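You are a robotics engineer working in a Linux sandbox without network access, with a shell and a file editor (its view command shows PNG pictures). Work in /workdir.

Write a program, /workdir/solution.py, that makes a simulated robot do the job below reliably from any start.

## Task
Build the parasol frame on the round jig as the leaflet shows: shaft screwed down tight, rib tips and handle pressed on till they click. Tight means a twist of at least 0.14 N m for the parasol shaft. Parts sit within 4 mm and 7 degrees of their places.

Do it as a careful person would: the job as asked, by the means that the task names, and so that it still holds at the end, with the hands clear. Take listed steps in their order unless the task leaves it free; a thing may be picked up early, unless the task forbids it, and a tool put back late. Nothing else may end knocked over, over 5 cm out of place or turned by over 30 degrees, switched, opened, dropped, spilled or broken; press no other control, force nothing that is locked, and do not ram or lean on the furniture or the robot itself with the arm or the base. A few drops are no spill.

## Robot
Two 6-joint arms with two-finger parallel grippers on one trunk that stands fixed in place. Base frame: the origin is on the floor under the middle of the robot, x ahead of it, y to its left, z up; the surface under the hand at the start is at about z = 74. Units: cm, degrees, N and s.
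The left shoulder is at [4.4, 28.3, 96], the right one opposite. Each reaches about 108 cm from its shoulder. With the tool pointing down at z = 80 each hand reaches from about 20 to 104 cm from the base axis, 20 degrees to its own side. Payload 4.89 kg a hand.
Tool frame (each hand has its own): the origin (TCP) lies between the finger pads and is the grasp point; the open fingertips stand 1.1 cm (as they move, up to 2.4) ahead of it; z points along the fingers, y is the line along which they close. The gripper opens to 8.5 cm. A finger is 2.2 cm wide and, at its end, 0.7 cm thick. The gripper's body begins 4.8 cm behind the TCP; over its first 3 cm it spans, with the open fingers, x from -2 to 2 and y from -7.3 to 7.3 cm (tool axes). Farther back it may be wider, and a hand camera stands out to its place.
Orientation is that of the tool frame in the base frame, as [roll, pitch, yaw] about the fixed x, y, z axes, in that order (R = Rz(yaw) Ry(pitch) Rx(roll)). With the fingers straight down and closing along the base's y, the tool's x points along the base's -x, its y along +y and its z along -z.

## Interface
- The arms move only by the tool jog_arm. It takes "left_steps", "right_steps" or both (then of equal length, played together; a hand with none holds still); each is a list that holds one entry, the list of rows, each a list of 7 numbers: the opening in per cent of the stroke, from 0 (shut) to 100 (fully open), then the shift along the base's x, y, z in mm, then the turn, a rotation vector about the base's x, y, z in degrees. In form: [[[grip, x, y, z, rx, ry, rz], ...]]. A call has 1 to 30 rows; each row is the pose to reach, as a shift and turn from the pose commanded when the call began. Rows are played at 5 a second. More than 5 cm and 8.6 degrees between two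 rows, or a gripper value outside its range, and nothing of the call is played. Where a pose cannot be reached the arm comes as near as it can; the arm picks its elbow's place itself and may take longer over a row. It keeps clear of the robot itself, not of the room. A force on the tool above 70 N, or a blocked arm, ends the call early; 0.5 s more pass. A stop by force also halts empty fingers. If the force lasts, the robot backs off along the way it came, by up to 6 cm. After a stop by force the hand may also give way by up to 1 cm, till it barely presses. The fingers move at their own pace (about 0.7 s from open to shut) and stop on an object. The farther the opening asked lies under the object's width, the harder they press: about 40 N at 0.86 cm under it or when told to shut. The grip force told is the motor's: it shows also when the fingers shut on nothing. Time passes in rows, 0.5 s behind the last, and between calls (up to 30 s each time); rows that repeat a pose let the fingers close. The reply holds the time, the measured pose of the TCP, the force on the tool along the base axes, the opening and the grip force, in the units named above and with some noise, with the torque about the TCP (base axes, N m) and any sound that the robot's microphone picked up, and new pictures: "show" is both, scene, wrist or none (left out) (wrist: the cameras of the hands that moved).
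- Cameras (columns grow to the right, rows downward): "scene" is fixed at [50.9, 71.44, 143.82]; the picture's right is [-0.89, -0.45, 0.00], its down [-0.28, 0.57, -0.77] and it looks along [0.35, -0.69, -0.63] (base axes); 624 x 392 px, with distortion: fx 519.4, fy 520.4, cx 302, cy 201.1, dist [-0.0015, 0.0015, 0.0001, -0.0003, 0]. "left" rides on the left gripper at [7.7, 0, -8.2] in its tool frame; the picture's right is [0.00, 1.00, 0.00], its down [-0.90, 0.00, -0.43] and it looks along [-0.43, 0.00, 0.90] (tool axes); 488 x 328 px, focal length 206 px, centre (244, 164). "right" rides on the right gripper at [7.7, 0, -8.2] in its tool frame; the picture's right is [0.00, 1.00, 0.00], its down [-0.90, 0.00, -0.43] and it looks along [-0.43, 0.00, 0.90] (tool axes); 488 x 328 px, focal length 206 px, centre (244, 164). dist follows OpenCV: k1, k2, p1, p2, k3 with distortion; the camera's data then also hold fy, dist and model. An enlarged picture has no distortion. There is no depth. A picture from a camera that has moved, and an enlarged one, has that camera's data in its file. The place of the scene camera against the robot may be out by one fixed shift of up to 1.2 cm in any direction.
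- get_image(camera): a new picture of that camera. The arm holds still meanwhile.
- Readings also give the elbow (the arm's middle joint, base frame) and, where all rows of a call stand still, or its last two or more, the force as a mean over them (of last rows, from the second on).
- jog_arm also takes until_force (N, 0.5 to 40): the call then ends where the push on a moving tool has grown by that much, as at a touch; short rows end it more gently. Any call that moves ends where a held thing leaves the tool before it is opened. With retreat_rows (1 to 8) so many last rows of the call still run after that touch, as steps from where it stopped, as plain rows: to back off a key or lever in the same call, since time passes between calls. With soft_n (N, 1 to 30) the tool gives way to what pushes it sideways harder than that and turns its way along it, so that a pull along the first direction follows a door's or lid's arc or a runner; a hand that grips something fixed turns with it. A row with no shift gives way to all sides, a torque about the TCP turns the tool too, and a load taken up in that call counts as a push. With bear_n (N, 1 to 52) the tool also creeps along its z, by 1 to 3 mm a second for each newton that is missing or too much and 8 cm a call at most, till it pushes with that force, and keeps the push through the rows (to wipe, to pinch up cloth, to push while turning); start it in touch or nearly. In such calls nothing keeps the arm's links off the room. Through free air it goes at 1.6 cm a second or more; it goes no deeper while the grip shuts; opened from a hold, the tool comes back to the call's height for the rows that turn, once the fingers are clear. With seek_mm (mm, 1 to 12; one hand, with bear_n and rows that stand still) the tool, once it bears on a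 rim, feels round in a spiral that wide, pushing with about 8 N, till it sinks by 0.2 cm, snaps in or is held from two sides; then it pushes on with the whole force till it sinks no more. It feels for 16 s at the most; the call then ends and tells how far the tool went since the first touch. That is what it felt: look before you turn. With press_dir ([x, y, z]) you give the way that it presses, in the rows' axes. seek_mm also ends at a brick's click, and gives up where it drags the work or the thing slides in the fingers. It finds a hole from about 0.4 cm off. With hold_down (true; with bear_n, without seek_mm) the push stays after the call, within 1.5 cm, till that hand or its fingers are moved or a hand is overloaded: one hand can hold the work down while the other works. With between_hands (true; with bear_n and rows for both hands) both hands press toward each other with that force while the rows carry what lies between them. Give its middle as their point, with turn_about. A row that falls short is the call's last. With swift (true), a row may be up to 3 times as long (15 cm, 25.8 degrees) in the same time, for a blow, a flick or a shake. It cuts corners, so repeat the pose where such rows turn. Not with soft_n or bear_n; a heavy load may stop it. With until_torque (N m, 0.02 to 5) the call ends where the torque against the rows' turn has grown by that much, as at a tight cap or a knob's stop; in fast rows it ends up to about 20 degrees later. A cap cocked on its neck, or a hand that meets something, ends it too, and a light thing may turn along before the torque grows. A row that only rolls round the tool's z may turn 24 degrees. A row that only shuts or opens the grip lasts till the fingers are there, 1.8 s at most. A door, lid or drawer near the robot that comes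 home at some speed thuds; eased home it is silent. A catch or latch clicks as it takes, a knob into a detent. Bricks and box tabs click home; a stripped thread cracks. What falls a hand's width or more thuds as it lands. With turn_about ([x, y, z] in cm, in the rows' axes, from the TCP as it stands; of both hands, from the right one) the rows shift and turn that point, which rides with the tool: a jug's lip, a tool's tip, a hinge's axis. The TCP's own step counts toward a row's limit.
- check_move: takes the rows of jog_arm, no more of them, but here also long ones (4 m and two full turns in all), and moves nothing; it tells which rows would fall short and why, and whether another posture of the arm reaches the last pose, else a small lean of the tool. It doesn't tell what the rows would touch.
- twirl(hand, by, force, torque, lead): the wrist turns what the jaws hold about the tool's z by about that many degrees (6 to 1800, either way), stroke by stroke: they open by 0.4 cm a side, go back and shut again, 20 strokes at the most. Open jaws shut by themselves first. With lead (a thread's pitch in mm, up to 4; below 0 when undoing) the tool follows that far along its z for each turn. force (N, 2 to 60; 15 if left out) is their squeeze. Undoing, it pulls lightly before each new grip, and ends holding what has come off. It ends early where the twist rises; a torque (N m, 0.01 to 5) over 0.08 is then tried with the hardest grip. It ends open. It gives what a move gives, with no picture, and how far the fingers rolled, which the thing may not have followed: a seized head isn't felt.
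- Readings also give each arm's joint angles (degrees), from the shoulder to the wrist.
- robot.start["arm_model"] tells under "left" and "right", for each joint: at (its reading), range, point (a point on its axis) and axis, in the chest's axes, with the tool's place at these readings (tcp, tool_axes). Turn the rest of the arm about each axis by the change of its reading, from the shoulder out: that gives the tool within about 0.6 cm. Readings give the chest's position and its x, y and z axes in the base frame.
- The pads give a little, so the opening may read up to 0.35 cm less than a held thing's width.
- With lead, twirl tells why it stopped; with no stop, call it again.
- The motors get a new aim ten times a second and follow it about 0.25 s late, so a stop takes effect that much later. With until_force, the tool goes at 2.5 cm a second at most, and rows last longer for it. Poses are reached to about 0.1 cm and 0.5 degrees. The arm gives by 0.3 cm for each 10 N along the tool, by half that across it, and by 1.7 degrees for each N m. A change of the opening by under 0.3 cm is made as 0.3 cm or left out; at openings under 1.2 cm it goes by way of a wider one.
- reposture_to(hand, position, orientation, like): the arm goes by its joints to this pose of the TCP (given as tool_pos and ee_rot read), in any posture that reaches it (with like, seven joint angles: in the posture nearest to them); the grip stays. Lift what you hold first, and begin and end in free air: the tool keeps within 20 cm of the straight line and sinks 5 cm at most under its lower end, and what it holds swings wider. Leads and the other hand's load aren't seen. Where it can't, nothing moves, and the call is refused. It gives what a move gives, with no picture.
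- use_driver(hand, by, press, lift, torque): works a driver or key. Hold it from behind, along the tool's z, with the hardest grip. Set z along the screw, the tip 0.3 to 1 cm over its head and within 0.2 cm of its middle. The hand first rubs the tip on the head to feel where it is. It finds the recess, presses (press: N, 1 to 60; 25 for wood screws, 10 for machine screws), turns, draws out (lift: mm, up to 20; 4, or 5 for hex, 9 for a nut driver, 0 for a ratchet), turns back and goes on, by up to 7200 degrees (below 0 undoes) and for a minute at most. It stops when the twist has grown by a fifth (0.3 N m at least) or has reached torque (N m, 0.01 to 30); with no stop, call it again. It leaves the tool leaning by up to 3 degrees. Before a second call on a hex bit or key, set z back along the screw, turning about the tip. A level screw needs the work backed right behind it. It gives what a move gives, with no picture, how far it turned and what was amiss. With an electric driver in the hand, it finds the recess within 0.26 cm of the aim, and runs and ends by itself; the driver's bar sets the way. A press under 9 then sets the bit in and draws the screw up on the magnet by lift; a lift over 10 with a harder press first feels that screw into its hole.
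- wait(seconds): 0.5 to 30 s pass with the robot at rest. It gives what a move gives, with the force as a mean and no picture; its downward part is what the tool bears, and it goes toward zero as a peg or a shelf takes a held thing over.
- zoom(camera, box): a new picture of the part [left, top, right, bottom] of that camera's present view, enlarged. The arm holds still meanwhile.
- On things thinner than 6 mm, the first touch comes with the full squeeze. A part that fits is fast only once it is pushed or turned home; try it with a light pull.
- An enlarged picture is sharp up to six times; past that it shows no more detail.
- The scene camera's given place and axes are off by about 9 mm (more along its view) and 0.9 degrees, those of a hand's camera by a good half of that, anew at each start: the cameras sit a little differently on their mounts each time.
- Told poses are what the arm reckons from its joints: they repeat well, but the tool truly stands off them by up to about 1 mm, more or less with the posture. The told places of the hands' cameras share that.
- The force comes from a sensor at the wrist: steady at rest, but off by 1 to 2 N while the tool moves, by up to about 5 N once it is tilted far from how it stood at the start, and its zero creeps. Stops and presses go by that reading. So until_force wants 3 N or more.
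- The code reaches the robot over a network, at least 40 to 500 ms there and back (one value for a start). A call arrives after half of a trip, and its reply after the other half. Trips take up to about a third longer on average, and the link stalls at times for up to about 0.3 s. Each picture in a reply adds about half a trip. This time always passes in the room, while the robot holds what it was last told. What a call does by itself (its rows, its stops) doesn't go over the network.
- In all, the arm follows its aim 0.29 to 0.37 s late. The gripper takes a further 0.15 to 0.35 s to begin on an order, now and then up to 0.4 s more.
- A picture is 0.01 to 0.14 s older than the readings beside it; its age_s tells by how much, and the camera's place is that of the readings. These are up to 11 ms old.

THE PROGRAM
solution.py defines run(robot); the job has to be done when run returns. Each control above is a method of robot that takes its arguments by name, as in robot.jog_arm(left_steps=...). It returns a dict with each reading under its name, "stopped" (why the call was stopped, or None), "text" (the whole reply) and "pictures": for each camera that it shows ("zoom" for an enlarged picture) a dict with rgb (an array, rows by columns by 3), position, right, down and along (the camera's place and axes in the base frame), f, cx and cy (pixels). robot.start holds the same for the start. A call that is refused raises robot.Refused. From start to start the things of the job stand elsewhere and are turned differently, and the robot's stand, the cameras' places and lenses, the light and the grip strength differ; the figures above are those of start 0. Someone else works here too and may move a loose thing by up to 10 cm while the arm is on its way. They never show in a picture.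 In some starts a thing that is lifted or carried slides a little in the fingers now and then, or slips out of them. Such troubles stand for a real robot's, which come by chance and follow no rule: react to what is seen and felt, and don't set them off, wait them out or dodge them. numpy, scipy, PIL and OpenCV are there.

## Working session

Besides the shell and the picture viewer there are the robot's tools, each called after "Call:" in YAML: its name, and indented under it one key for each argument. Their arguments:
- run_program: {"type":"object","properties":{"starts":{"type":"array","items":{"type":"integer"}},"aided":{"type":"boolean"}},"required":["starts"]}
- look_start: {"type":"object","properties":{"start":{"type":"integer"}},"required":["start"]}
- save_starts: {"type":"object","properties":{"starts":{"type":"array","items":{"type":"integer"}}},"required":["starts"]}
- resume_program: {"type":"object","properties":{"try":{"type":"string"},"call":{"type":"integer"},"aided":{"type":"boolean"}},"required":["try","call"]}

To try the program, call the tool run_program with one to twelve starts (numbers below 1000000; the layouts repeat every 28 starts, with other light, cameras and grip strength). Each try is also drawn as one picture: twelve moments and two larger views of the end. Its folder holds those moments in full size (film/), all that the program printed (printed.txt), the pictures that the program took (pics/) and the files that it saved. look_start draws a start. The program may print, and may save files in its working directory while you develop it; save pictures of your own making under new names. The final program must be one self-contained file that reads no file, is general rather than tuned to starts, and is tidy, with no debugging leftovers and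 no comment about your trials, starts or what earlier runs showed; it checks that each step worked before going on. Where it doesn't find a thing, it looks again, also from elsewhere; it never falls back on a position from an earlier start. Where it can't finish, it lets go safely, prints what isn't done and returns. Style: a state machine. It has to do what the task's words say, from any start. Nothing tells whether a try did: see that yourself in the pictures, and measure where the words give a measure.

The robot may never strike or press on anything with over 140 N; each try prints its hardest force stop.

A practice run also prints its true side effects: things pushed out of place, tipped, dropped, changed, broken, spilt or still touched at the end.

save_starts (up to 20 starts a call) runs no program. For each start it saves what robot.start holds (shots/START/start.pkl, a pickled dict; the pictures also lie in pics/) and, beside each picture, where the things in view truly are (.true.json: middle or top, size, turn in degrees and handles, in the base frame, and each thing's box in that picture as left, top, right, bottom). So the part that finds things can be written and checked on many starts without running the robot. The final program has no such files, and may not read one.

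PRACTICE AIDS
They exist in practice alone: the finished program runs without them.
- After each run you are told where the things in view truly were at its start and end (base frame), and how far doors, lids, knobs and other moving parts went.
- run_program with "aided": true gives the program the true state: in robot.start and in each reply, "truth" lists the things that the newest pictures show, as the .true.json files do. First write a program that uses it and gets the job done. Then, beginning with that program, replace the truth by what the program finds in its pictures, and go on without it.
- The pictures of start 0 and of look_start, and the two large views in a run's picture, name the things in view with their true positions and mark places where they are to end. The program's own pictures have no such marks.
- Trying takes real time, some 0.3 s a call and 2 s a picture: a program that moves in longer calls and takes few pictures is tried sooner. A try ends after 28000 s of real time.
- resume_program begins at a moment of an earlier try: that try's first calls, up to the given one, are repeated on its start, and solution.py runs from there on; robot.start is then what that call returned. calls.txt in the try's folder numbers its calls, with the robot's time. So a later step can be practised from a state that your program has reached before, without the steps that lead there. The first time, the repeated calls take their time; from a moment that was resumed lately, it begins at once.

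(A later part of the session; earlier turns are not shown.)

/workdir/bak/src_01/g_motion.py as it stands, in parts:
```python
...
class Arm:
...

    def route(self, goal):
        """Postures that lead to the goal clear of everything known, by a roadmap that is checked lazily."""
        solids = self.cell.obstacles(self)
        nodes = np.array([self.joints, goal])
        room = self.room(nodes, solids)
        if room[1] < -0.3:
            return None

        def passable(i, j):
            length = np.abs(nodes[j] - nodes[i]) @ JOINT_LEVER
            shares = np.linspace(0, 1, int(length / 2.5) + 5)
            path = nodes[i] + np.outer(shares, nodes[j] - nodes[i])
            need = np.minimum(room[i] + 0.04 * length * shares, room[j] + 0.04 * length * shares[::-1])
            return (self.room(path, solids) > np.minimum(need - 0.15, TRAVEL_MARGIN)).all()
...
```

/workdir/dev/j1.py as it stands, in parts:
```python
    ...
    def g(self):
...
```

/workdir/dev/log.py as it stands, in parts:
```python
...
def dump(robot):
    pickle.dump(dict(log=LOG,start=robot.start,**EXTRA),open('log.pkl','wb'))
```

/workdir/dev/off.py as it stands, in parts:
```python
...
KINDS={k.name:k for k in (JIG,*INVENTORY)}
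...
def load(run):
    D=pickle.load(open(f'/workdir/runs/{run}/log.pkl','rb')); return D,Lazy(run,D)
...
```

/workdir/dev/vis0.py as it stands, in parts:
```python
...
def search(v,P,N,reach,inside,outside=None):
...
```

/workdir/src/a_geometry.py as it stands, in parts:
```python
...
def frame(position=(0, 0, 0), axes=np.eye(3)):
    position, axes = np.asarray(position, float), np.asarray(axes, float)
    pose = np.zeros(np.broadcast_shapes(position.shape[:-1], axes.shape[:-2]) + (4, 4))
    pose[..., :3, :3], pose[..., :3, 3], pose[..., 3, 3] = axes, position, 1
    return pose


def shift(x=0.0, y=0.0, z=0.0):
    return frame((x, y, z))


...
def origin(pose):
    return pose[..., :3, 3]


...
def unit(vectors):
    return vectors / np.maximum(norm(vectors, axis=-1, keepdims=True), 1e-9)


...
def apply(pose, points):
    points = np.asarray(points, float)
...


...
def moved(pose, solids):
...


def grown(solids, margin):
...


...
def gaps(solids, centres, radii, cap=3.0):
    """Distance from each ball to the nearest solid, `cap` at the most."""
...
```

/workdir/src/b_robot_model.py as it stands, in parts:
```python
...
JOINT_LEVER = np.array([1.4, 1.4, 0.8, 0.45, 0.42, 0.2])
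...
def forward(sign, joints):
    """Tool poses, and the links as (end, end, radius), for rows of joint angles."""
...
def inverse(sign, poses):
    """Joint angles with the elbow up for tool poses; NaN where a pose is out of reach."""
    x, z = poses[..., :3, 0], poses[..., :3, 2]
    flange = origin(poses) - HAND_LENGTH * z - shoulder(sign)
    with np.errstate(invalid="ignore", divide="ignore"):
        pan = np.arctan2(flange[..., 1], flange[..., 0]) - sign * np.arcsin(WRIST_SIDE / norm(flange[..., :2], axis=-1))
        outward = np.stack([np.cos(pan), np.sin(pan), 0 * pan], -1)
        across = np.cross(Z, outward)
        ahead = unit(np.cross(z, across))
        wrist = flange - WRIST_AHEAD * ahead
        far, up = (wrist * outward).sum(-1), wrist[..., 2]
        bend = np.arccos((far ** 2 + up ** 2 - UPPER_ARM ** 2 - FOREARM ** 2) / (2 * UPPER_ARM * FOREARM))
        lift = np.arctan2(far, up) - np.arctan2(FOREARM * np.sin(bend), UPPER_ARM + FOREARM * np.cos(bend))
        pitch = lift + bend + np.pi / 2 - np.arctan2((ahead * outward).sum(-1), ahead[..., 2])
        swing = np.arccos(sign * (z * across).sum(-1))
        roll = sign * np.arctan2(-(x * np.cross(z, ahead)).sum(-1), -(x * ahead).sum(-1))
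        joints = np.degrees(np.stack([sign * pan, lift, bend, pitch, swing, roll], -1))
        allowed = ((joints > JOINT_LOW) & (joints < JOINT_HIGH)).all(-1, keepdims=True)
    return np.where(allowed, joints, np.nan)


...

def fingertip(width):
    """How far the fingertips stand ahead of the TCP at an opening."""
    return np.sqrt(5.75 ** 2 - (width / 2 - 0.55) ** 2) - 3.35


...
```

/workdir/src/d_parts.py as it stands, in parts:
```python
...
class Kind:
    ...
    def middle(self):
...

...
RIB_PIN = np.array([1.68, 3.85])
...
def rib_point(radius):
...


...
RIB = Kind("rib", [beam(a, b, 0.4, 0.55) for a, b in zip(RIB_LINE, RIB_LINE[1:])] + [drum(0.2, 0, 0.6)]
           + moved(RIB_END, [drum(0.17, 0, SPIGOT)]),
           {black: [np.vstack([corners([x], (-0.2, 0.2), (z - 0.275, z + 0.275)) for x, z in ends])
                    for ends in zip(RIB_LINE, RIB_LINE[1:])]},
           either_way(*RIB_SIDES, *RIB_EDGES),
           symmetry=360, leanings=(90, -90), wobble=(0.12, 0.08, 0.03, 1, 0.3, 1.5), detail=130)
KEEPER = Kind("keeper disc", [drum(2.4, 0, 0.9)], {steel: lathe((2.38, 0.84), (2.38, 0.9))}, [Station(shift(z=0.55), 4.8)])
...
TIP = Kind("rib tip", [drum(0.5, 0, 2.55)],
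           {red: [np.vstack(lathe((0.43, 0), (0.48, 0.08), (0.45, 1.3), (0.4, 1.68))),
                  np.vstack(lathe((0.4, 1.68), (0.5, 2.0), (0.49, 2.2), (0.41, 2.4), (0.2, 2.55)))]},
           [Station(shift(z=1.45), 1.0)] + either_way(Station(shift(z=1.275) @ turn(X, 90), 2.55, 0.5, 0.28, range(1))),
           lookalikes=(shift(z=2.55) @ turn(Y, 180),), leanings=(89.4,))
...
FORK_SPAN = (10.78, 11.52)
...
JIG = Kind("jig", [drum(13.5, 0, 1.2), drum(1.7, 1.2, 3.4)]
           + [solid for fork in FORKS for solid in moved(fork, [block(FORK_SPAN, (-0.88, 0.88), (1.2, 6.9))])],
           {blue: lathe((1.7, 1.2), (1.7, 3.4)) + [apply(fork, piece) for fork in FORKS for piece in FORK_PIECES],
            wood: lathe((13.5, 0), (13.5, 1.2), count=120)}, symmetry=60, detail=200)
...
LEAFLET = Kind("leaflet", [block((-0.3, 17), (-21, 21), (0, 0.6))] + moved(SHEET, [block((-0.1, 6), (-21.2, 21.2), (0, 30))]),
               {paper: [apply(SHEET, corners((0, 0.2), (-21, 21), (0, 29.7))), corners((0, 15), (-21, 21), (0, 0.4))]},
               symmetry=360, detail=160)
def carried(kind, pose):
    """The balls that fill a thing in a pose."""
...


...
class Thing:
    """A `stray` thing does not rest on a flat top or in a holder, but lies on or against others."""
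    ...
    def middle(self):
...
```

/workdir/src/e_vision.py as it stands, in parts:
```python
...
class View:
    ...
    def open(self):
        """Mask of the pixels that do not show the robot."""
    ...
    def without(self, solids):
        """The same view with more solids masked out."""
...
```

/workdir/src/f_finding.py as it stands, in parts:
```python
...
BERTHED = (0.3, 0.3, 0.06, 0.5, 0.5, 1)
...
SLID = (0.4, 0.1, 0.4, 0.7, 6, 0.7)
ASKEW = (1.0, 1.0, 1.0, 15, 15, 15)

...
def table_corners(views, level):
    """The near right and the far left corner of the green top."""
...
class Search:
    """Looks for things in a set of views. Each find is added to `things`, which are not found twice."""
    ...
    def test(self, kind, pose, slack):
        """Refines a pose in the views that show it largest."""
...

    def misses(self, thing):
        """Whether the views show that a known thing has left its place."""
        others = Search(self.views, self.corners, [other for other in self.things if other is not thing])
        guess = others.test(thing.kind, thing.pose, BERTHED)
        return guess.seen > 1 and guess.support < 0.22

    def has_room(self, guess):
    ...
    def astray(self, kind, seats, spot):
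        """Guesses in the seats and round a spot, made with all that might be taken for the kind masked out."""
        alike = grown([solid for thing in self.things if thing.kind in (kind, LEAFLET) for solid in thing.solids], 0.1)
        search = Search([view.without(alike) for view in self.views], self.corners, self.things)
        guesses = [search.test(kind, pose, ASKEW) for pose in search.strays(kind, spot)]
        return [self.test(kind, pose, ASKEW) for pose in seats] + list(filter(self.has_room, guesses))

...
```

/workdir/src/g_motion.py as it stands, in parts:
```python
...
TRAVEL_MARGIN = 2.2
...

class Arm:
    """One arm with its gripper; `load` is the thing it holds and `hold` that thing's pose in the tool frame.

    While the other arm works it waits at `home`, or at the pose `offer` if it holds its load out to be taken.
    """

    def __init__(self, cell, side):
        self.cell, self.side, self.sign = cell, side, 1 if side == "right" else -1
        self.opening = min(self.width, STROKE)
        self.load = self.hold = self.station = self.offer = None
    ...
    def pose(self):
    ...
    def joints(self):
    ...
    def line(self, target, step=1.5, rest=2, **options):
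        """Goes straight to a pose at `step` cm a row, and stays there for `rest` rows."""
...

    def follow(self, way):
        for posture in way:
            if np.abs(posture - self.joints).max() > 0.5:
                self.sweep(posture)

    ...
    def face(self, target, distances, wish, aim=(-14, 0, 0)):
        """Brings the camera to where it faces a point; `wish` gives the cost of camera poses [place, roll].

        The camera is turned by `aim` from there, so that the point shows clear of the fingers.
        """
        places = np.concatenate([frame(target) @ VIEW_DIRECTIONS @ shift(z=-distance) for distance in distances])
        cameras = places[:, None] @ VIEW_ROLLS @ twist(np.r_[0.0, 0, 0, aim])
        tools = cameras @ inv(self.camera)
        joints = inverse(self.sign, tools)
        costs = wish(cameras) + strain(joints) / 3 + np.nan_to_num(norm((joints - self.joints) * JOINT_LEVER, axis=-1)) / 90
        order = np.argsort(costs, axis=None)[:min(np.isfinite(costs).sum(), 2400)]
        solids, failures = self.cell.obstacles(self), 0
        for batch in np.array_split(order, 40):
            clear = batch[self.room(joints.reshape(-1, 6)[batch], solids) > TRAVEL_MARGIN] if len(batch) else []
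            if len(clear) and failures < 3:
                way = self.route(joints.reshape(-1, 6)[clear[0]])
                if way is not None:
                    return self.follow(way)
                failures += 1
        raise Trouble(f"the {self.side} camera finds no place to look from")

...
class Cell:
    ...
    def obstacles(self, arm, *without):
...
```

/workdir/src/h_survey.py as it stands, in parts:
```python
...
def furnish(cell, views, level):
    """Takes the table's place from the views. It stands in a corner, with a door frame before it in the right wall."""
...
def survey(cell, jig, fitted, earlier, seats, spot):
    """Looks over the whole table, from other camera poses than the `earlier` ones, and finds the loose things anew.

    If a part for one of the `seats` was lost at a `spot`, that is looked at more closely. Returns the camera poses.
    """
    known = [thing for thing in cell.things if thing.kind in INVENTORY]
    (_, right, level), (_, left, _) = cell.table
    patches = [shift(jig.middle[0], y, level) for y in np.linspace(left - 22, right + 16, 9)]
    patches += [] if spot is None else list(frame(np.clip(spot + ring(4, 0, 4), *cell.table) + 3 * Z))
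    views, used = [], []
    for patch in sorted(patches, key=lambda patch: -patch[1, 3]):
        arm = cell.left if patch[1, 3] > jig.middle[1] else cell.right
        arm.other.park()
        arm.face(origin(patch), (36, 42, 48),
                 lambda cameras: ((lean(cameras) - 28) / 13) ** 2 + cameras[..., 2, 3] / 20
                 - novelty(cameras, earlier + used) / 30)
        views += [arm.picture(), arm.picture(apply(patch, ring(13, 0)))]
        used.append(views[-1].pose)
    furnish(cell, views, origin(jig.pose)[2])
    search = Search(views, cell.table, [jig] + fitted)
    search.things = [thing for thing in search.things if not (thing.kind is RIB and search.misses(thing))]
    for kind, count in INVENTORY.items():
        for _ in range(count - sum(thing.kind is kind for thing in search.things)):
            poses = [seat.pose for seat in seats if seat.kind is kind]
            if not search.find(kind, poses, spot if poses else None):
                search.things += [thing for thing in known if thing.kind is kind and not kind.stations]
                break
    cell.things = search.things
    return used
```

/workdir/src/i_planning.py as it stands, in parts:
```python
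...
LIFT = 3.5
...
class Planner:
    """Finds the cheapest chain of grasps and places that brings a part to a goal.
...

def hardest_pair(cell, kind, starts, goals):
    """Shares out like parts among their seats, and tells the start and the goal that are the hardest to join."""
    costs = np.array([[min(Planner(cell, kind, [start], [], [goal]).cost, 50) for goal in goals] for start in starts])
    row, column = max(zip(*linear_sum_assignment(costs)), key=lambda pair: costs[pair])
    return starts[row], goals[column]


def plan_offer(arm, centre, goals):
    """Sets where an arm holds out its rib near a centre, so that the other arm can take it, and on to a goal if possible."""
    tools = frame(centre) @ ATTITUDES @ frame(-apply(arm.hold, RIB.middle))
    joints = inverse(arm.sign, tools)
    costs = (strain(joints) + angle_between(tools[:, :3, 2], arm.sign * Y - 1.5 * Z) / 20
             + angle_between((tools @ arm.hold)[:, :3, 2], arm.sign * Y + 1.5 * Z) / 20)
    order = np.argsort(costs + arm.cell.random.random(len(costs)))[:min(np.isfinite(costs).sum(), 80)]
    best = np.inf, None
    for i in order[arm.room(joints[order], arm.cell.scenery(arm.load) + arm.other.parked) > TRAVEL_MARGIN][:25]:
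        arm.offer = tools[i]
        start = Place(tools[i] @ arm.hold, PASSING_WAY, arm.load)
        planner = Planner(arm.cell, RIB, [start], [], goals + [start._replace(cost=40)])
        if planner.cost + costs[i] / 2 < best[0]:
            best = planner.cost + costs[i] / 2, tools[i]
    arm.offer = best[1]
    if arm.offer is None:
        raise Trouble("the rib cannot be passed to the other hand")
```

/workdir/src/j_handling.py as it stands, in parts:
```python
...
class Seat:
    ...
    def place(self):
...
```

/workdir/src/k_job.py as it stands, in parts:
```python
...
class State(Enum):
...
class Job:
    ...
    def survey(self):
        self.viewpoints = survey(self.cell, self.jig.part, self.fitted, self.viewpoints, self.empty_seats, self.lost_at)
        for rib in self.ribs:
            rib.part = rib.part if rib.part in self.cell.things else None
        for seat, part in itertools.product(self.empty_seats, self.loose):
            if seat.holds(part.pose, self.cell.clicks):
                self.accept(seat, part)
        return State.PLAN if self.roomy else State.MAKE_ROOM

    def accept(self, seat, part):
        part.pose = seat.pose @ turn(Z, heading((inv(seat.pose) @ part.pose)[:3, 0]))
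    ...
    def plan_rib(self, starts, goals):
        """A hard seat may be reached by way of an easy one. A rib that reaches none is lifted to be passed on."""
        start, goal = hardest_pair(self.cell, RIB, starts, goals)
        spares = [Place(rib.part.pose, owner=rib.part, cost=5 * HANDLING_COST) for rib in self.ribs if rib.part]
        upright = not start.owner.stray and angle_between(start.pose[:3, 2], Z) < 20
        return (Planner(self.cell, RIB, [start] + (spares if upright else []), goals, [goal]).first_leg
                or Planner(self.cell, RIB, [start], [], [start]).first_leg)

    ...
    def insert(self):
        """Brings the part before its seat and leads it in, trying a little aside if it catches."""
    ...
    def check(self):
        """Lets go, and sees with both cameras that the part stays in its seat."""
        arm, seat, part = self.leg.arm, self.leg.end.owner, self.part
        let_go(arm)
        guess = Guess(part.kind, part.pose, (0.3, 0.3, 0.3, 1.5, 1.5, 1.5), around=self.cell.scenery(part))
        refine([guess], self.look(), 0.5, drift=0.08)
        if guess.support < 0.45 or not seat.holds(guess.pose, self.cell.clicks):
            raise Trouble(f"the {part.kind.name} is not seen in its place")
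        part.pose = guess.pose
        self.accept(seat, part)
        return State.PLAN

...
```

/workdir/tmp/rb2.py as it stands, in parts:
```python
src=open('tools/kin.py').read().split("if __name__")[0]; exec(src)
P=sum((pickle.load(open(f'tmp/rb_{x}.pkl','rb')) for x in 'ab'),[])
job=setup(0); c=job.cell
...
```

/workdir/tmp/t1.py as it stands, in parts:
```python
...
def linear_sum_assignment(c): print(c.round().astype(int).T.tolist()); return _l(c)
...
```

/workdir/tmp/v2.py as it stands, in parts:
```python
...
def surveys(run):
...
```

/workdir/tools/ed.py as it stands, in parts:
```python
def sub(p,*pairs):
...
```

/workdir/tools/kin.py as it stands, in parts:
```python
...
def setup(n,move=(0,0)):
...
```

```bash
cd /workdir && cat tools/ed.py && tools/e <<'E'
sub('f_', '''    def misses(self, thing):
        """Whether the views show that a known thing has left its place."""
        others = Search(self.views, self.corners, [other for other in self.things if other is not thing])
        guess = others.test(thing.kind, thing.pose, BERTHED)
        return guess.seen > 1 and guess.support < 0.22
''','''    def unseated(self, rib):
        """Whether the views show that a fitted rib has left its place, or lies too high at the crown or the fork."""
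        others = Search(self.views, self.corners, [thing for thing in self.things if thing is not rib])
        guess = others.test(RIB, rib.pose, JOLTED)
        rise = max(((guess.pose - rib.pose) @ rib_point(radius))[2, 3] for radius in (RIB_PIN[0], FORK_SPAN[0]))
        return guess.seen > 1 and (guess.support < 0.22 or rise > 0.55)
''',
'ASKEW = (1.0','JOLTED = (0.3, 0.3, 0.5, 4, 4, 3)\nASKEW = (1.0',
'''        alike = grown([solid for thing in self.things if thing.kind in (kind, LEAFLET) for solid in thing.solids], 0.1)
''','''        alike = [thing for thing in self.things if thing.kind is LEAFLET or thing.kind.shapes.keys() & kind.shapes.keys()]
        masks = grown([solid for thing in alike for solid in thing.solids], 0.25)
''','view.without(alike)','view.without(masks)')
sub('h_','''    search.things = [thing for thing in search.things if not (thing.kind is RIB and search.misses(thing))]
''','''    if all(thing.kind is not KEEPER for thing in fitted):
        search.things = [thing for thing in search.things if not (thing.kind is RIB and search.unseated(thing))]
''')
sub('k_','''            rib.part = rib.part if rib.part in self.cell.things else None
''','''            if rib.part and rib.part not in self.cell.things:
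                self.part, rib.part = rib.part, None
''',
'''        """Lets go, and sees with both cameras that the part stays in its seat."""''','''        """Lets go, and sees with both cameras that the part stays in its seat. After the last rib, all are looked over."""''',
'''        self.accept(seat, part)
        return State.PLAN

    def screw''','''        self.accept(seat, part)
        return State.SURVEY if seat in self.ribs and all(rib.part for rib in self.ribs) else State.PLAN

    def screw''',
'''        start, goal = hardest_pair(self.cell, RIB, starts, goals)
''','''        start, goal = hardest_pair(self.cell, starts, goals)
        between = [place for place in goals if not covers(place, starts, start)]
''','''[start] + (spares if upright else []), goals, [goal])''','''[start] + (spares if upright else []), between, [goal])''')
sub('i_',('def hardest_pair','def plan_offer'),'''def covers(goal, starts, taken):
    """Whether a rib at a goal would be in the way of lifting a rib from any start but the taken one."""
    path = np.reshape([carried(RIB, shift(z=height) @ start.pose) for start in starts if start is not taken
                       for height in (1, 2, LIFT)], (-1, 4))
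    return (gaps(moved(goal.pose, RIB.solids), path[:, :3], path[:, 3]) < 1.5).any()


def hardest_pair(cell, starts, goals):
    """Shares out the ribs among their seats; of the pairs that cover no other rib, tells the hardest to join."""
    costs = np.array([[min(Planner(cell, RIB, [start], [], [goal]).cost, 50) for goal in goals] for start in starts])
    rated = [((not covers(goals[j], starts, starts[i]), costs[i, j]), starts[i], goals[j])
             for i, j in zip(*linear_sum_assignment(costs))]
    return max(rated, key=itemgetter(0))[1:]


''')
E
sed -n '/^def covers/,/^def plan_offer/p' src/i_planning.py
cat > tmp/v3.py <<'E'
exec(open('tmp/v2.py').read().split("if __name__")[0])
run=sys.argv[1]
for idx,V in list(surveys(run))[4:]:
    things=V[idx[-1]].things; jig=things[0]
    keep=[t for t in things if t.kind is not TIP or norm(t.middle[:2]-jig.middle[:2])>8]
    views=[V[i] for i in idx]; table=table_corners(views,jig.pose[2,3]); t0=time.time()
    S=Search(views,table,keep); G=S.astray(TIP,[],np.array([72.6,-24,86]))
    print(idx[-1],[(apply(g.pose,TIP.middle).round(1).tolist(),round(g.rating,2)) for g in G if g.rating>.3],round(time.time()-t0),flush=True)
E
OMP_NUM_THREADS=1 python3 tmp/v3.py 022_start39
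```

```text
def sub(p,*pairs):
    import glob
    p=glob.glob('/workdir/src/'+p+'*')[0] if not p.startswith('/') else p; s=open(p).read()
    for a,b in zip(pairs[::2],pairs[1::2]):
        if isinstance(a,tuple):
            assert s.count(a[0])==1,(a[0],s.count(a[0])); i=s.index(a[0]); j=s.index(a[1],i+1) if a[1] else len(s); s=s[:i]+b+s[j:]
        else:
            assert s.count(a)==1,(a,s.count(a)); s=s.replace(a,b)
    open(p,'w').write(s)
def covers(goal, starts, taken):
    """Whether a rib at a goal would be in the way of lifting a rib from any start but the taken one."""
    path = np.reshape([carried(RIB, shift(z=height) @ start.pose) for start in starts if start is not taken
                       for height in (1, 2, LIFT)], (-1, 4))
    return (gaps(moved(goal.pose, RIB.solids), path[:, :3], path[:, 3]) < 1.5).any()


def hardest_pair(cell, starts, goals):
    """Shares out the ribs among their seats; of the pairs that cover no other rib, tells the hardest to join."""
    costs = np.array([[min(Planner(cell, RIB, [start], [], [goal]).cost, 50) for goal in goals] for start in starts])
    rated = [((not covers(goals[j], starts, starts[i]), costs[i, j]), starts[i], goals[j])
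             for i, j in zip(*linear_sum_assignment(costs))]
    return max(rated, key=itemgetter(0))[1:]


def plan_offer(arm, centre, goals):
208 [] 2
234 [] 3
260 [] 2
288 [] 2
320 [([67.1, -10.4, 81.0], np.float64(0.43)), ([67.2, -10.6, 81.2], np.float64(0.43)), ([67.2, -10.6, 82.6], np.float64(0.36)), ([67.1, -10.5, 81.1], np.float64(0.41)), ([67.3, -10.9, 81.6], np.float64(0.42)), ([67.6, -10.6, 82.1], np.float64(0.36)), ([67.1, -10.3, 82.1], np.float64(0.36)), ([67.1, -10.4, 81.9], np.float64(0.35))] 3
346 [([84.7, -15.0, 78.9], np.float64(0.46))] 3
374 [] 1
401 [] 3
427 [] 3
453 [] 2
479 [] 2
```

```bash
cd /workdir && cat > tmp/rb3.py <<'E'
src=open('tools/kin.py').read().split("if __name__")[0]; exec(src)
P=sum((pickle.load(open(f'tmp/rb_{x}.pkl','rb')) for x in 'ab'),[])
job=setup(0); c=job.cell
def put(p):
    c.readings.update(p['read']); c.things=[Thing(KINDS[n],q) for n,q in p['things']]; globals()['table_corners']=lambda v,l:p['table']; furnish(c,None,p['table'][0][2])
    for a,(o,l,h,f) in zip(c.arms,p['arms']): a.opening,a.load,a.hold,a.offer=o,None if l is None else c.things[l],h,f
    return getattr(c,p['side'])
if len(sys.argv)>1: exec(open(sys.argv[1]).read())
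_r=Arm.route; M=[]
def route(s,goal,margin=TRAVEL_MARGIN): M.append(margin); return _r(s,goal,margin)
Arm.route=route
R={}; W=[]
for i,p in enumerate(P):
    arm=put(p)
    if arm.load is None: continue
    t0=time.process_time(); w=arm.route(p['goal']); dt=time.process_time()-t0
    if w is None: r=[1,0,dt]+[np.nan]*6
    else:
        n=np.vstack([arm.joints,w]); path=np.vstack([np.linspace(a,b,30) for a,b in zip(n,n[1:])]); xyz=apply(forward(arm.sign,path)[0]@arm.hold,arm.load.kind.middle); ds=norm(np.diff(xyz,axis=0),axis=1); h=(xyz[1:,2]-74)
        d=xyz[1:,0]-c.table[0][0]; risk=np.minimum(np.exp(-d/(1+.4*h)),2)*50
        r=[0,M[-1]<2,dt,ds.sum(),len(w),(h*ds).sum()/max(ds.sum(),1e-6),h.max(),risk.max(),(risk*ds).sum()/100]
        jig=next(t for t in c.things if t.kind is JIG); W.append((arm.load.kind.name,r[-1],xyz-origin(jig.pose),i))
    R.setdefault(arm.load.kind.name,[]).append(r)
print('fail lowmargin cpu length legs meanh maxh maxrisk% exposure')
for k,v in R.items(): print(k,len(v),np.nanmean(v,0))
pickle.dump(W,open('tmp/ways.pkl','wb'))
E
cat > tmp/pw.py <<'E'
import pickle,numpy as np,cv2,sys
W=pickle.load(open('/workdir/tmp/ways.pkl','rb')); S=9; ims=[]
for kinds in (['rib tip'],['rib'],['crown','keeper disc','shaft','runner','handle']):
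    im=np.full((56*S,120*S,3),255,'u1'); px=lambda P:np.rint(np.stack([60-P[:,1],24-P[:,0]],1)*S).astype(int)
    cv2.circle(im,(60*S,24*S),int(13.5*S),(200,200,200),-1); cv2.line(im,(0,45*S),(120*S,45*S),(0,0,0),2)
    for a in np.radians(30+60*np.arange(6)): cv2.line(im,(60*S,24*S),tuple(px(np.array([[18.5*np.cos(a),18.5*np.sin(a)]]))[0].tolist()),(0,0,0),2)
    for k,r,xyz,i in W:
        if k in kinds:
            p=px(xyz)
            for a,b,z in zip(p,p[1:],xyz[:,2]): cv2.line(im,tuple(a.tolist()),tuple(b.tolist()),cv2.applyColorMap(np.uint8([[np.clip(z/20*255,0,255)]]),cv2.COLORMAP_JET)[0,0].tolist(),1)
    ims.append(im)
cv2.imwrite('/workdir/tmp/m.png',np.vstack(ims))
E
OMP_NUM_THREADS=1 python3 tmp/rb3.py && python3 tmp/pw.py
```

```text
fail lowmargin cpu length legs meanh maxh maxrisk% exposure
crown 6 [ 0.    0.    0.11 31.73  3.5   7.81  9.85  5.17  0.74]
rib 39 [ 0.    0.    0.14 36.85  3.15 10.63 12.7   3.23  0.59]
keeper disc 6 [ 0.    0.    0.11 44.63  3.    9.6  12.67  1.94  0.36]
shaft 6 [ 0.    0.    0.03 36.6   1.17 13.6  15.36  2.94  0.46]
runner 6 [ 0.    0.    0.06 42.97  3.33 14.56 24.7   8.54  1.25]
handle 7 [ 0.    0.    0.19 51.13  4.   14.82 24.77 12.98  2.89]
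rib tip 72 [ 0.    0.    0.13 34.99  2.65  7.12  9.28  8.17  1.45]
```

View /workdir/tmp/m.png

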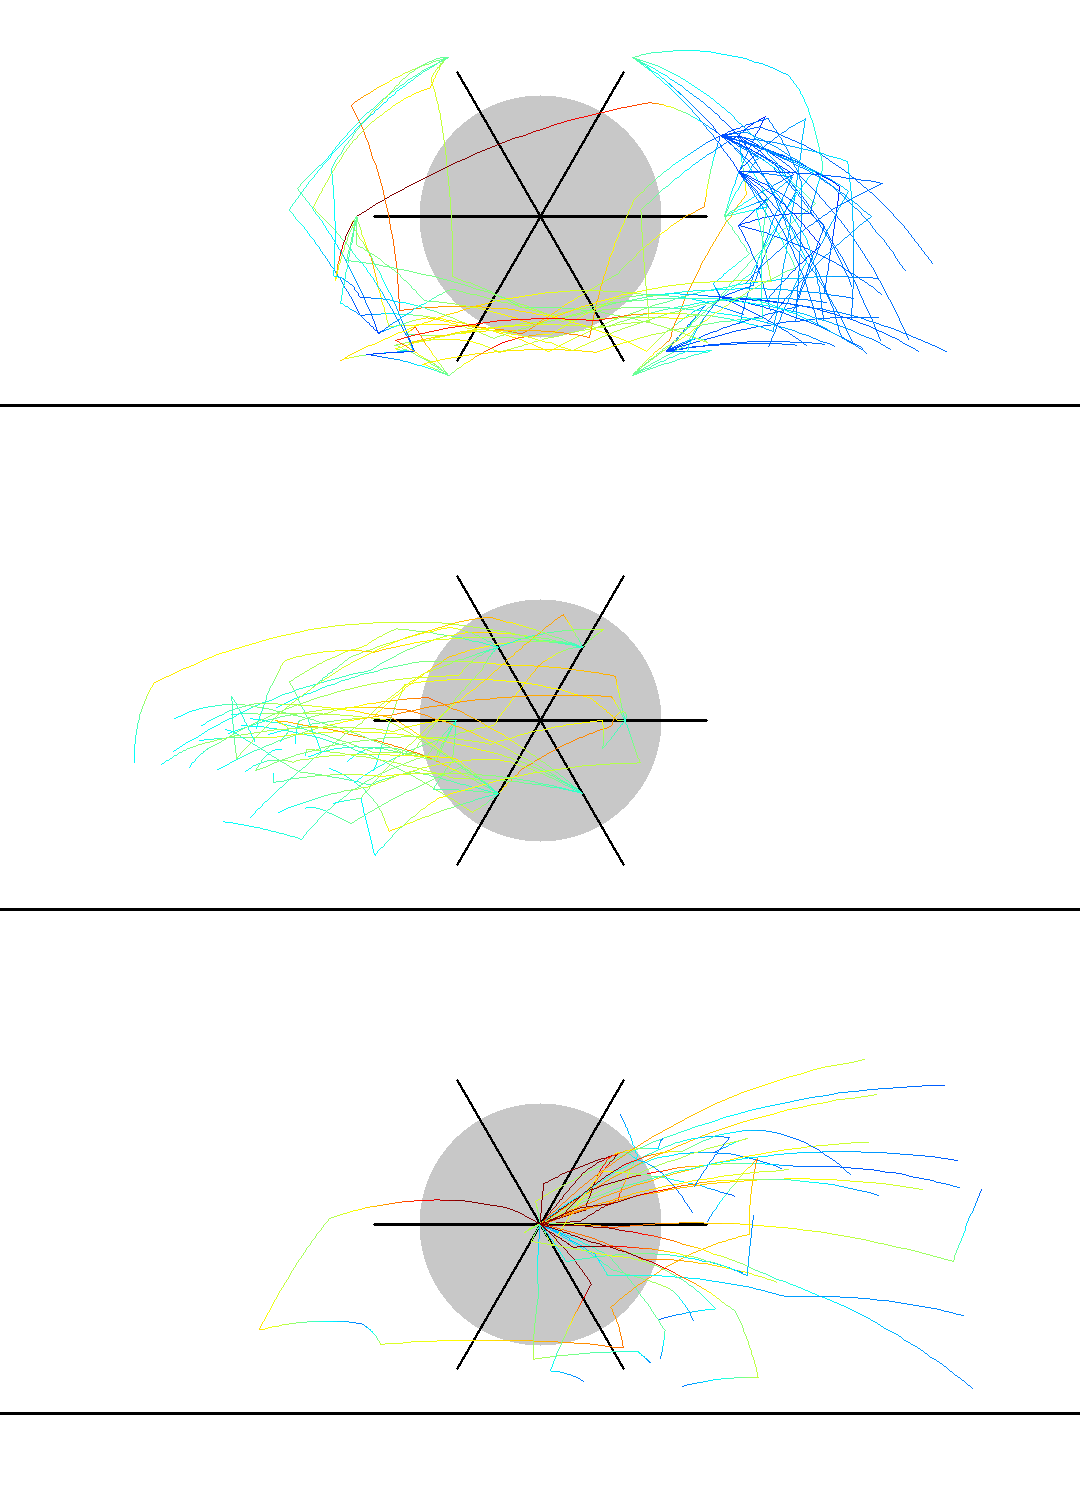

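```bash
cd /workdir && cat > tmp/alt1.py <<'E'
import os
K=float(os.environ.get('K',100)); N=int(os.environ.get('N',400))
def drop(self, joints):
    if self.load is None:
        return np.zeros(len(joints))
    (front, _, level), (_, left, _) = self.cell.table
    x, y, z = apply(forward(self.sign, joints)[0] @ self.hold, self.load.kind.middle).T
    h=z-level
    return h + K*np.exp(-np.maximum(np.minimum(x - front, left - y),-2)/(1+.4*h))
Arm.drop=drop
_det=Arm.detours
def detours(self, ends):
    P=_det(self,ends)
    if self.load is None: return P
    random=self.cell.random
    between = forward(self.sign, np.linspace(*ends, N))[0]
    poses=between.copy(); poses[:,:3,:3]=Rotation.from_rotvec(random.normal(0,25,(N,3)),True).as_matrix()@between[:,:3,:3]
    at=apply(between@self.hold,self.load.kind.middle)+random.normal(0,7,(N,3))
    at[:,2]=self.cell.table[0][2]+2.7+random.exponential(3,N)
    poses=frame(at-apply(poses@self.hold,self.load.kind.middle))@poses
    Q=inverse(self.sign,poses)
    return np.vstack([P,Q[np.isfinite(Q[:,0])]])
Arm.detours=detours
E
(N=2 OMP_NUM_THREADS=1 python3 tmp/rb3.py tmp/alt1.py; N=600 OMP_NUM_THREADS=1 python3 tmp/rb3.py tmp/alt1.py) && python3 tmp/pw.py
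```

```text
fail lowmargin cpu length legs meanh maxh maxrisk% exposure
crown 6 [ 0.    0.    0.1  33.09  3.    7.75 10.02  3.07  0.46]
rib 39 [ 0.    0.    0.14 37.3   3.28 10.62 12.68  2.33  0.45]
keeper disc 6 [ 0.    0.    0.17 48.16  4.    9.11 13.18  2.27  0.3 ]
shaft 6 [ 0.    0.    0.03 38.    1.67 13.59 15.67  2.78  0.42]
runner 6 [ 0.    0.    0.08 45.02  3.83 14.86 24.66  8.71  1.24]
handle 7 [ 0.    0.    0.24 48.92  3.86 16.04 25.5  11.75  2.31]
rib tip 72 [ 0.    0.    0.17 35.67  2.92  7.03  9.59  7.71  1.21]
fail lowmargin cpu length legs meanh maxh maxrisk% exposure
crown 6 [ 0.    0.    0.41 42.19  4.    7.82 11.53  3.26  0.28]
rib 39 [ 0.    0.    0.37 39.47  3.41 10.64 13.06  2.34  0.47]
keeper disc 6 [ 0.    0.    0.37 45.88  3.33  9.12 14.2   2.63  0.3 ]
shaft 6 [ 0.    0.    0.09 39.18  2.   13.53 15.61  2.77  0.38]
runner 6 [ 0.    0.    0.19 43.63  3.17 15.04 24.26  8.64  1.24]
handle 7 [ 0.    0.14  1.04 58.75  4.71 13.49 23.48 12.22  1.92]
rib tip 72 [ 0.01  0.03  0.81 40.25  3.35  6.27  9.37  7.    1.1 ]
```

View /workdir/tmp/m.png

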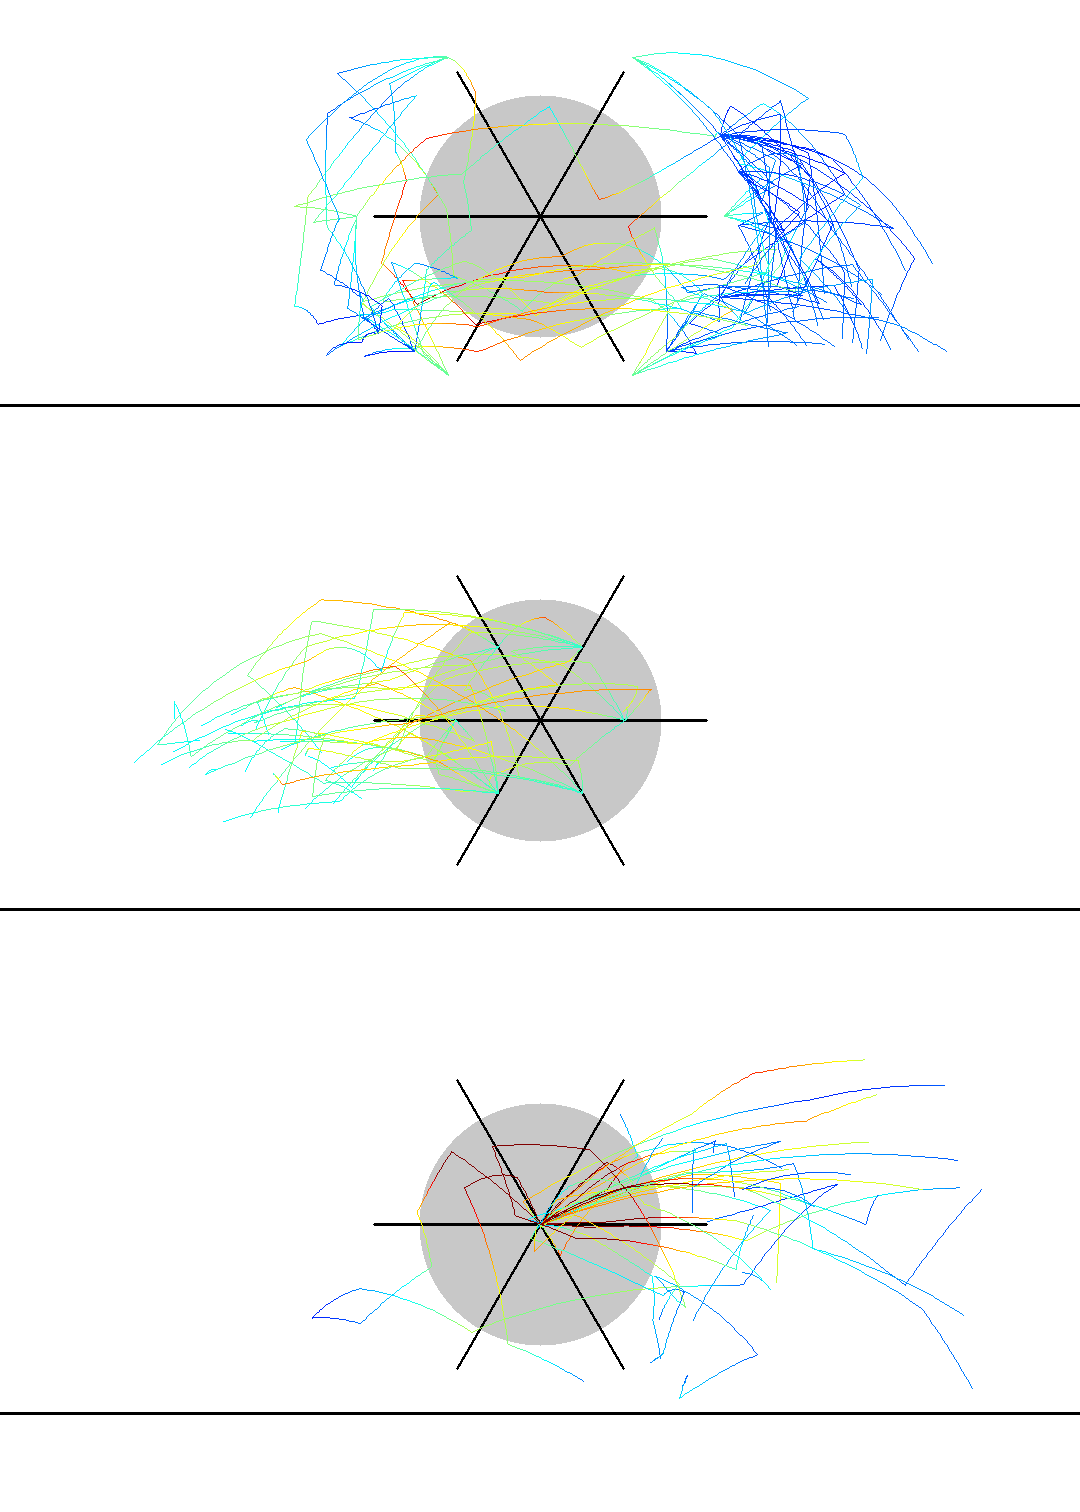

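```bash
cd /workdir && tools/e <<'E'
sub('g_',('    def detours(self, ends):','    def follow(self, way):'),'''    def route(self, goal):
        """Postures that lead to a goal posture, with as much room round them as can be had; None if there are none."""
        ways = (Roadmap(self, goal, TRAVEL_MARGIN * share).search() for share in (1, 0.5, 0.25))
        return next((way for way in ways if way is not None), None)

''','''class Arm:
''','''class Roadmap:
    """Finds an arm's way to a goal posture. Between postures the joints turn evenly, `margin` clear of all known things."""

    def __init__(self, arm, goal, margin):
        self.arm, self.margin, self.solids, self.random = arm, margin, arm.cell.obstacles(arm), arm.cell.random
        self.ends = np.array([arm.joints, goal])

    def scatter(self, pose, spread, count):
        """Random poses round a pose."""
        turns = Rotation.from_rotvec(self.random.normal(0, 2.5 * spread, (count, 3)), True).as_matrix()
        return frame(self.random.normal(origin(pose), spread, (count, 3)), turns @ pose[:3, :3])

    def detours(self):
        """Postures above, behind, beside and between the ends."""
        sign, home, random = self.arm.sign, self.arm.home, self.random
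        poses = [home]
        for end in forward(sign, self.ends)[0]:
            homeward = unit((origin(home) - origin(end)) * [1, 1, 0])
            poses += [frame(up * Z + back * homeward) @ end for up in (0, 2.5, 5, 9, 15, 24) for back in (0, 5, 12, 24)][1:]
            poses += [end @ shift(z=-5), end @ shift(z=-12), *self.scatter(shift(z=6) @ end, 4.7, 30)]
        between = forward(sign, np.linspace(*self.ends, 100))[0]
        postures = inverse(sign, np.vstack([poses, frame(random.normal([0, 0, 5], [8, 8, 5], (100, 3))) @ between]))
        postures = postures[np.isfinite(postures[:, 0])]
        a, b = random.choice(postures, (2, 100))
        return np.vstack([postures, a + (b - a) * (0.7 * random.random((100, 1)) + 0.3 * random.random(a.shape))])

    def hazard(self, joints):
        """How bad it would be to lose a held part in each posture: the higher it is, the farther it may bounce."""
        arm = self.arm
        if arm.load is None:
            return np.zeros(joints.shape[:-1])
        (front, _, level), (_, left, _) = arm.cell.table
        x, y, z = np.moveaxis(apply(forward(arm.sign, joints)[0] @ arm.hold, arm.load.kind.middle), -1, 0)
        height, inland = np.maximum(z - level, 0), np.maximum(np.minimum(x - front, left - y), -2)
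        return height / 8 + 12 * np.exp(-inland / (1 + 0.4 * height))

    def toll(self, first, last):
        return 12 + swing(first, last) * (1 + self.hazard(np.linspace(first, last, 12)).mean(0))

    def snag(self, first, last):
        """The posture between two others that lacks the most room, if any does. Near cramped ends, less will do."""
        path = np.linspace(first, last, int(swing(first, last) / 1.3) + 5)
        room, gain = self.arm.room(path, self.solids), self.margin * swing(first, path) / 30
        lack = np.minimum(np.minimum(room[0] + gain, room[-1] + gain[::-1]) - 0.15, self.margin) - room
        return path[lack.argmax()] if lack.max() > 0 else None

    def search(self):
        """The postures of a cheap free way, or None. Only the stretches of the cheapest way so far are checked."""
        if self.arm.room(self.ends, self.solids)[1] < -0.3:
            return None
        detours = self.detours()
        nodes = np.vstack([self.ends, detours[self.arm.room(detours, self.solids) > self.margin]])
        lengths, hazards = swing(nodes[:, None], nodes), self.hazard(nodes)
        costs = 12 + lengths * (1 + (hazards[:, None] + hazards) / 2)
        checked = np.zeros(costs.shape, bool)
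        while checked.sum() < 400:
            before, way = dijkstra(costs, indices=0, return_predecessors=True)[1], [1]
            if before[1] < 0:
                break
            while way[0] != 0:
                way.insert(0, before[way[0]])
            unchecked = [edge for edge in zip(way, way[1:]) if not checked[edge]]
            if not unchecked:
                return self.ease(nodes[way])[1:] if self.arm.load else nodes[way[1:]]
            for i, j in unchecked:
                checked[i, j] = True
                if (snag := self.snag(nodes[i], nodes[j])) is None:
                    costs[i, j] = self.toll(nodes[i], nodes[j])
                else:
                    away = swing(nodes, snag)
                    passing = np.sqrt(np.abs(away[:, None] + away - lengths) * lengths / 2)
                    costs *= 1 + 0.12 * np.exp(-passing / 6) * ~checked
                    costs[i, j] = 0
        return None

    def ease(self, way):
        """Shifts the corners of a way, a little at a time, to where it costs less."""
        sign = self.arm.sign
        for spread, i in itertools.product(np.geomspace(3, 0.8, 8), range(1, len(way) - 1)):
            trials = np.vstack([way[i], inverse(sign, self.scatter(forward(sign, way[i])[0], spread, 40))])
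            tolls = self.toll(way[i - 1], trials) + self.toll(trials, way[i + 1])
            for trial in trials[np.argsort(tolls)[:(tolls < tolls[0]).sum():3]]:
                if (self.arm.room(trial[None], self.solids)[0] > self.margin
                        and self.snag(way[i - 1], trial) is None and self.snag(trial, way[i + 1]) is None):
                    way[i] = trial
                    break
        return way


class Arm:
''','''np.nan_to_num(norm((joints - self.joints) * JOINT_LEVER, axis=-1)) / 90''','''np.nan_to_num(swing(self.joints, joints)) / 90''')
sub('b_','''def fingertip(width):''','''def swing(first, last):
    """Roughly how far the arm's parts travel between two postures."""
    return norm((last - first) * JOINT_LEVER, axis=-1)


def fingertip(width):''','swing = np.arccos','tilt = np.arccos','pitch, swing, roll','pitch, tilt, roll')
E
python3 - <<'E'
s=open('/workdir/tmp/rb3.py').read()
s=s.replace('''_r=Arm.route; M=[]
def route(s,goal,margin=TRAVEL_MARGIN): M.append(margin); return _r(s,goal,margin)
Arm.route=route''','''_r=Roadmap.search; M=[]
def search(s): M.append(s.margin); return _r(s)
Roadmap.search=search''')
open('/workdir/tmp/rb3.py','w').write(s)
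E
OMP_NUM_THREADS=1 python3 tmp/rb3.py && python3 tmp/pw.py
```

```text
fail lowmargin cpu length legs meanh maxh maxrisk% exposure
crown 6 [ 0.    0.    0.26 36.11  3.5   7.97 11.06  2.93  0.26]
rib 39 [ 0.    0.    0.31 35.08  3.36 10.17 12.23  2.19  0.39]
keeper disc 6 [ 0.    0.    0.28 40.95  3.5   8.43 12.39  1.32  0.17]
shaft 6 [ 0.    0.    0.07 38.01  1.67 13.13 15.36  2.78  0.37]
runner 6 [ 0.    0.    0.18 44.12  3.33 13.48 23.17  8.47  0.88]
handle 7 [ 0.    0.14  0.71 47.43  3.86 13.01 22.95  9.1   1.53]
rib tip 72 [ 0.    0.    0.33 34.47  2.93  6.29  8.95  7.03  0.84]
```

View /workdir/tmp/m.png

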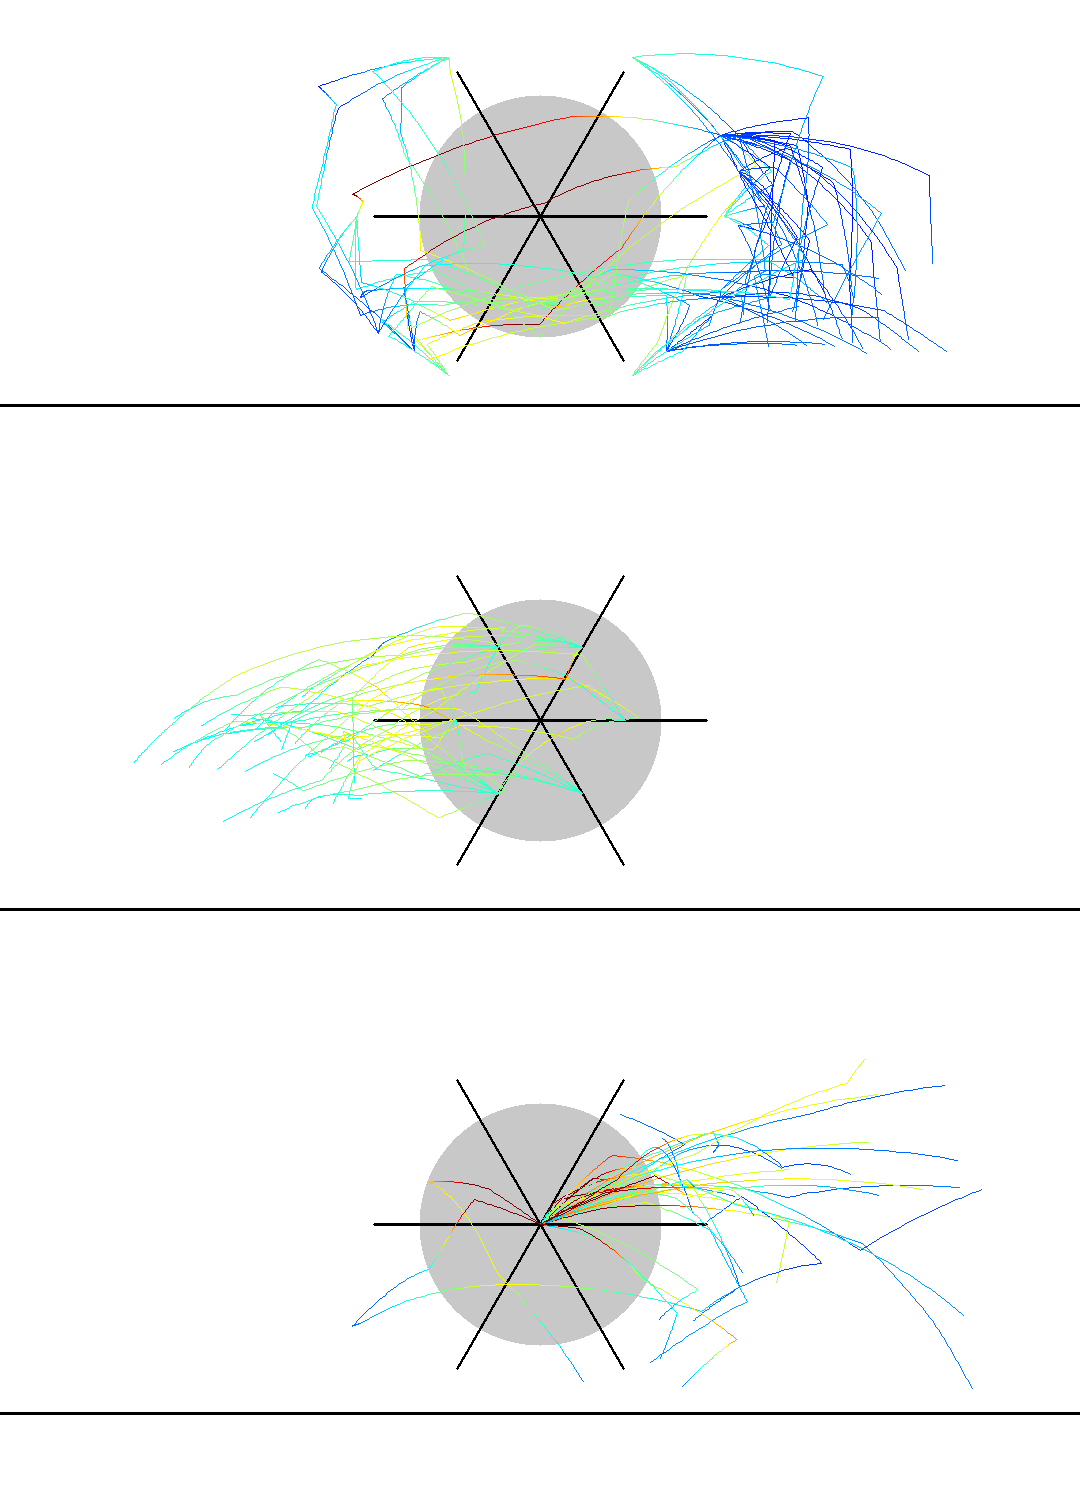

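```bash
cd /workdir && tools/e <<'E'
sub('g_',('''        ways = (Roadmap(self''','    def follow(self, way):'),'''        for share in (1, 0.5, 0.25):
            roadmap = Roadmap(self, goal, TRAVEL_MARGIN * share)
            if ways := [way for _ in range(3 if self.load else 1) if (way := roadmap.search()) is not None]:
                way = min(ways, key=lambda way: roadmap.toll(way[:-1], way[1:]).sum())
                return (roadmap.ease(way) if self.load else way)[1:]
        return None

''','''return self.ease(nodes[way])[1:] if self.arm.load else nodes[way[1:]]''','return nodes[way]',
'''        """Shifts the corners of a way, a little at a time, to where it costs less."""
        sign = self.arm.sign
''','''        """Shifts the corners of a way, a little at a time, to where it costs less and a long load has room to spare."""
        sign = self.arm.sign
        self.margin += self.arm.load.kind.radius / 10
''')
E
OMP_NUM_THREADS=1 python3 tmp/rb3.py; (OMP_NUM_THREADS=1 python3 tools/kin.py all 4 0 1 2 3 5 6 > tmp/k1.txt & OMP_NUM_THREADS=1 python3 tools/kin.py all 7 8 9 10 11 12 13 > tmp/k2.txt; wait); cat tmp/k1.txt tmp/k2.txt | sed 's/ e[0-9]* / /g' | cut -c1-620
```

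```text
fail lowmargin cpu length legs meanh maxh maxrisk% exposure
crown 6 [ 0.    0.    0.45 33.52  2.67  7.51  9.82  2.87  0.29]
rib 39 [ 0.    0.    0.48 36.47  2.9  10.6  12.84  2.23  0.43]
keeper disc 6 [ 0.    0.    0.53 41.59  3.17  8.74 11.93  1.11  0.15]
shaft 6 [ 0.    0.    0.1  37.69  1.5  13.38 15.36  2.78  0.37]
runner 6 [ 0.    0.    0.29 42.91  3.17 13.58 23.41  8.28  0.91]
handle 7 [ 0.    0.    0.79 44.47  3.86 14.12 23.88  9.97  1.78]
rib tip 72 [ 0.    0.    0.66 33.74  2.71  6.38  9.02  6.91  0.83]
Still running in the background as job /tmp/bash_jobs.1000/20c940d9ab66 (pid 3442).
```

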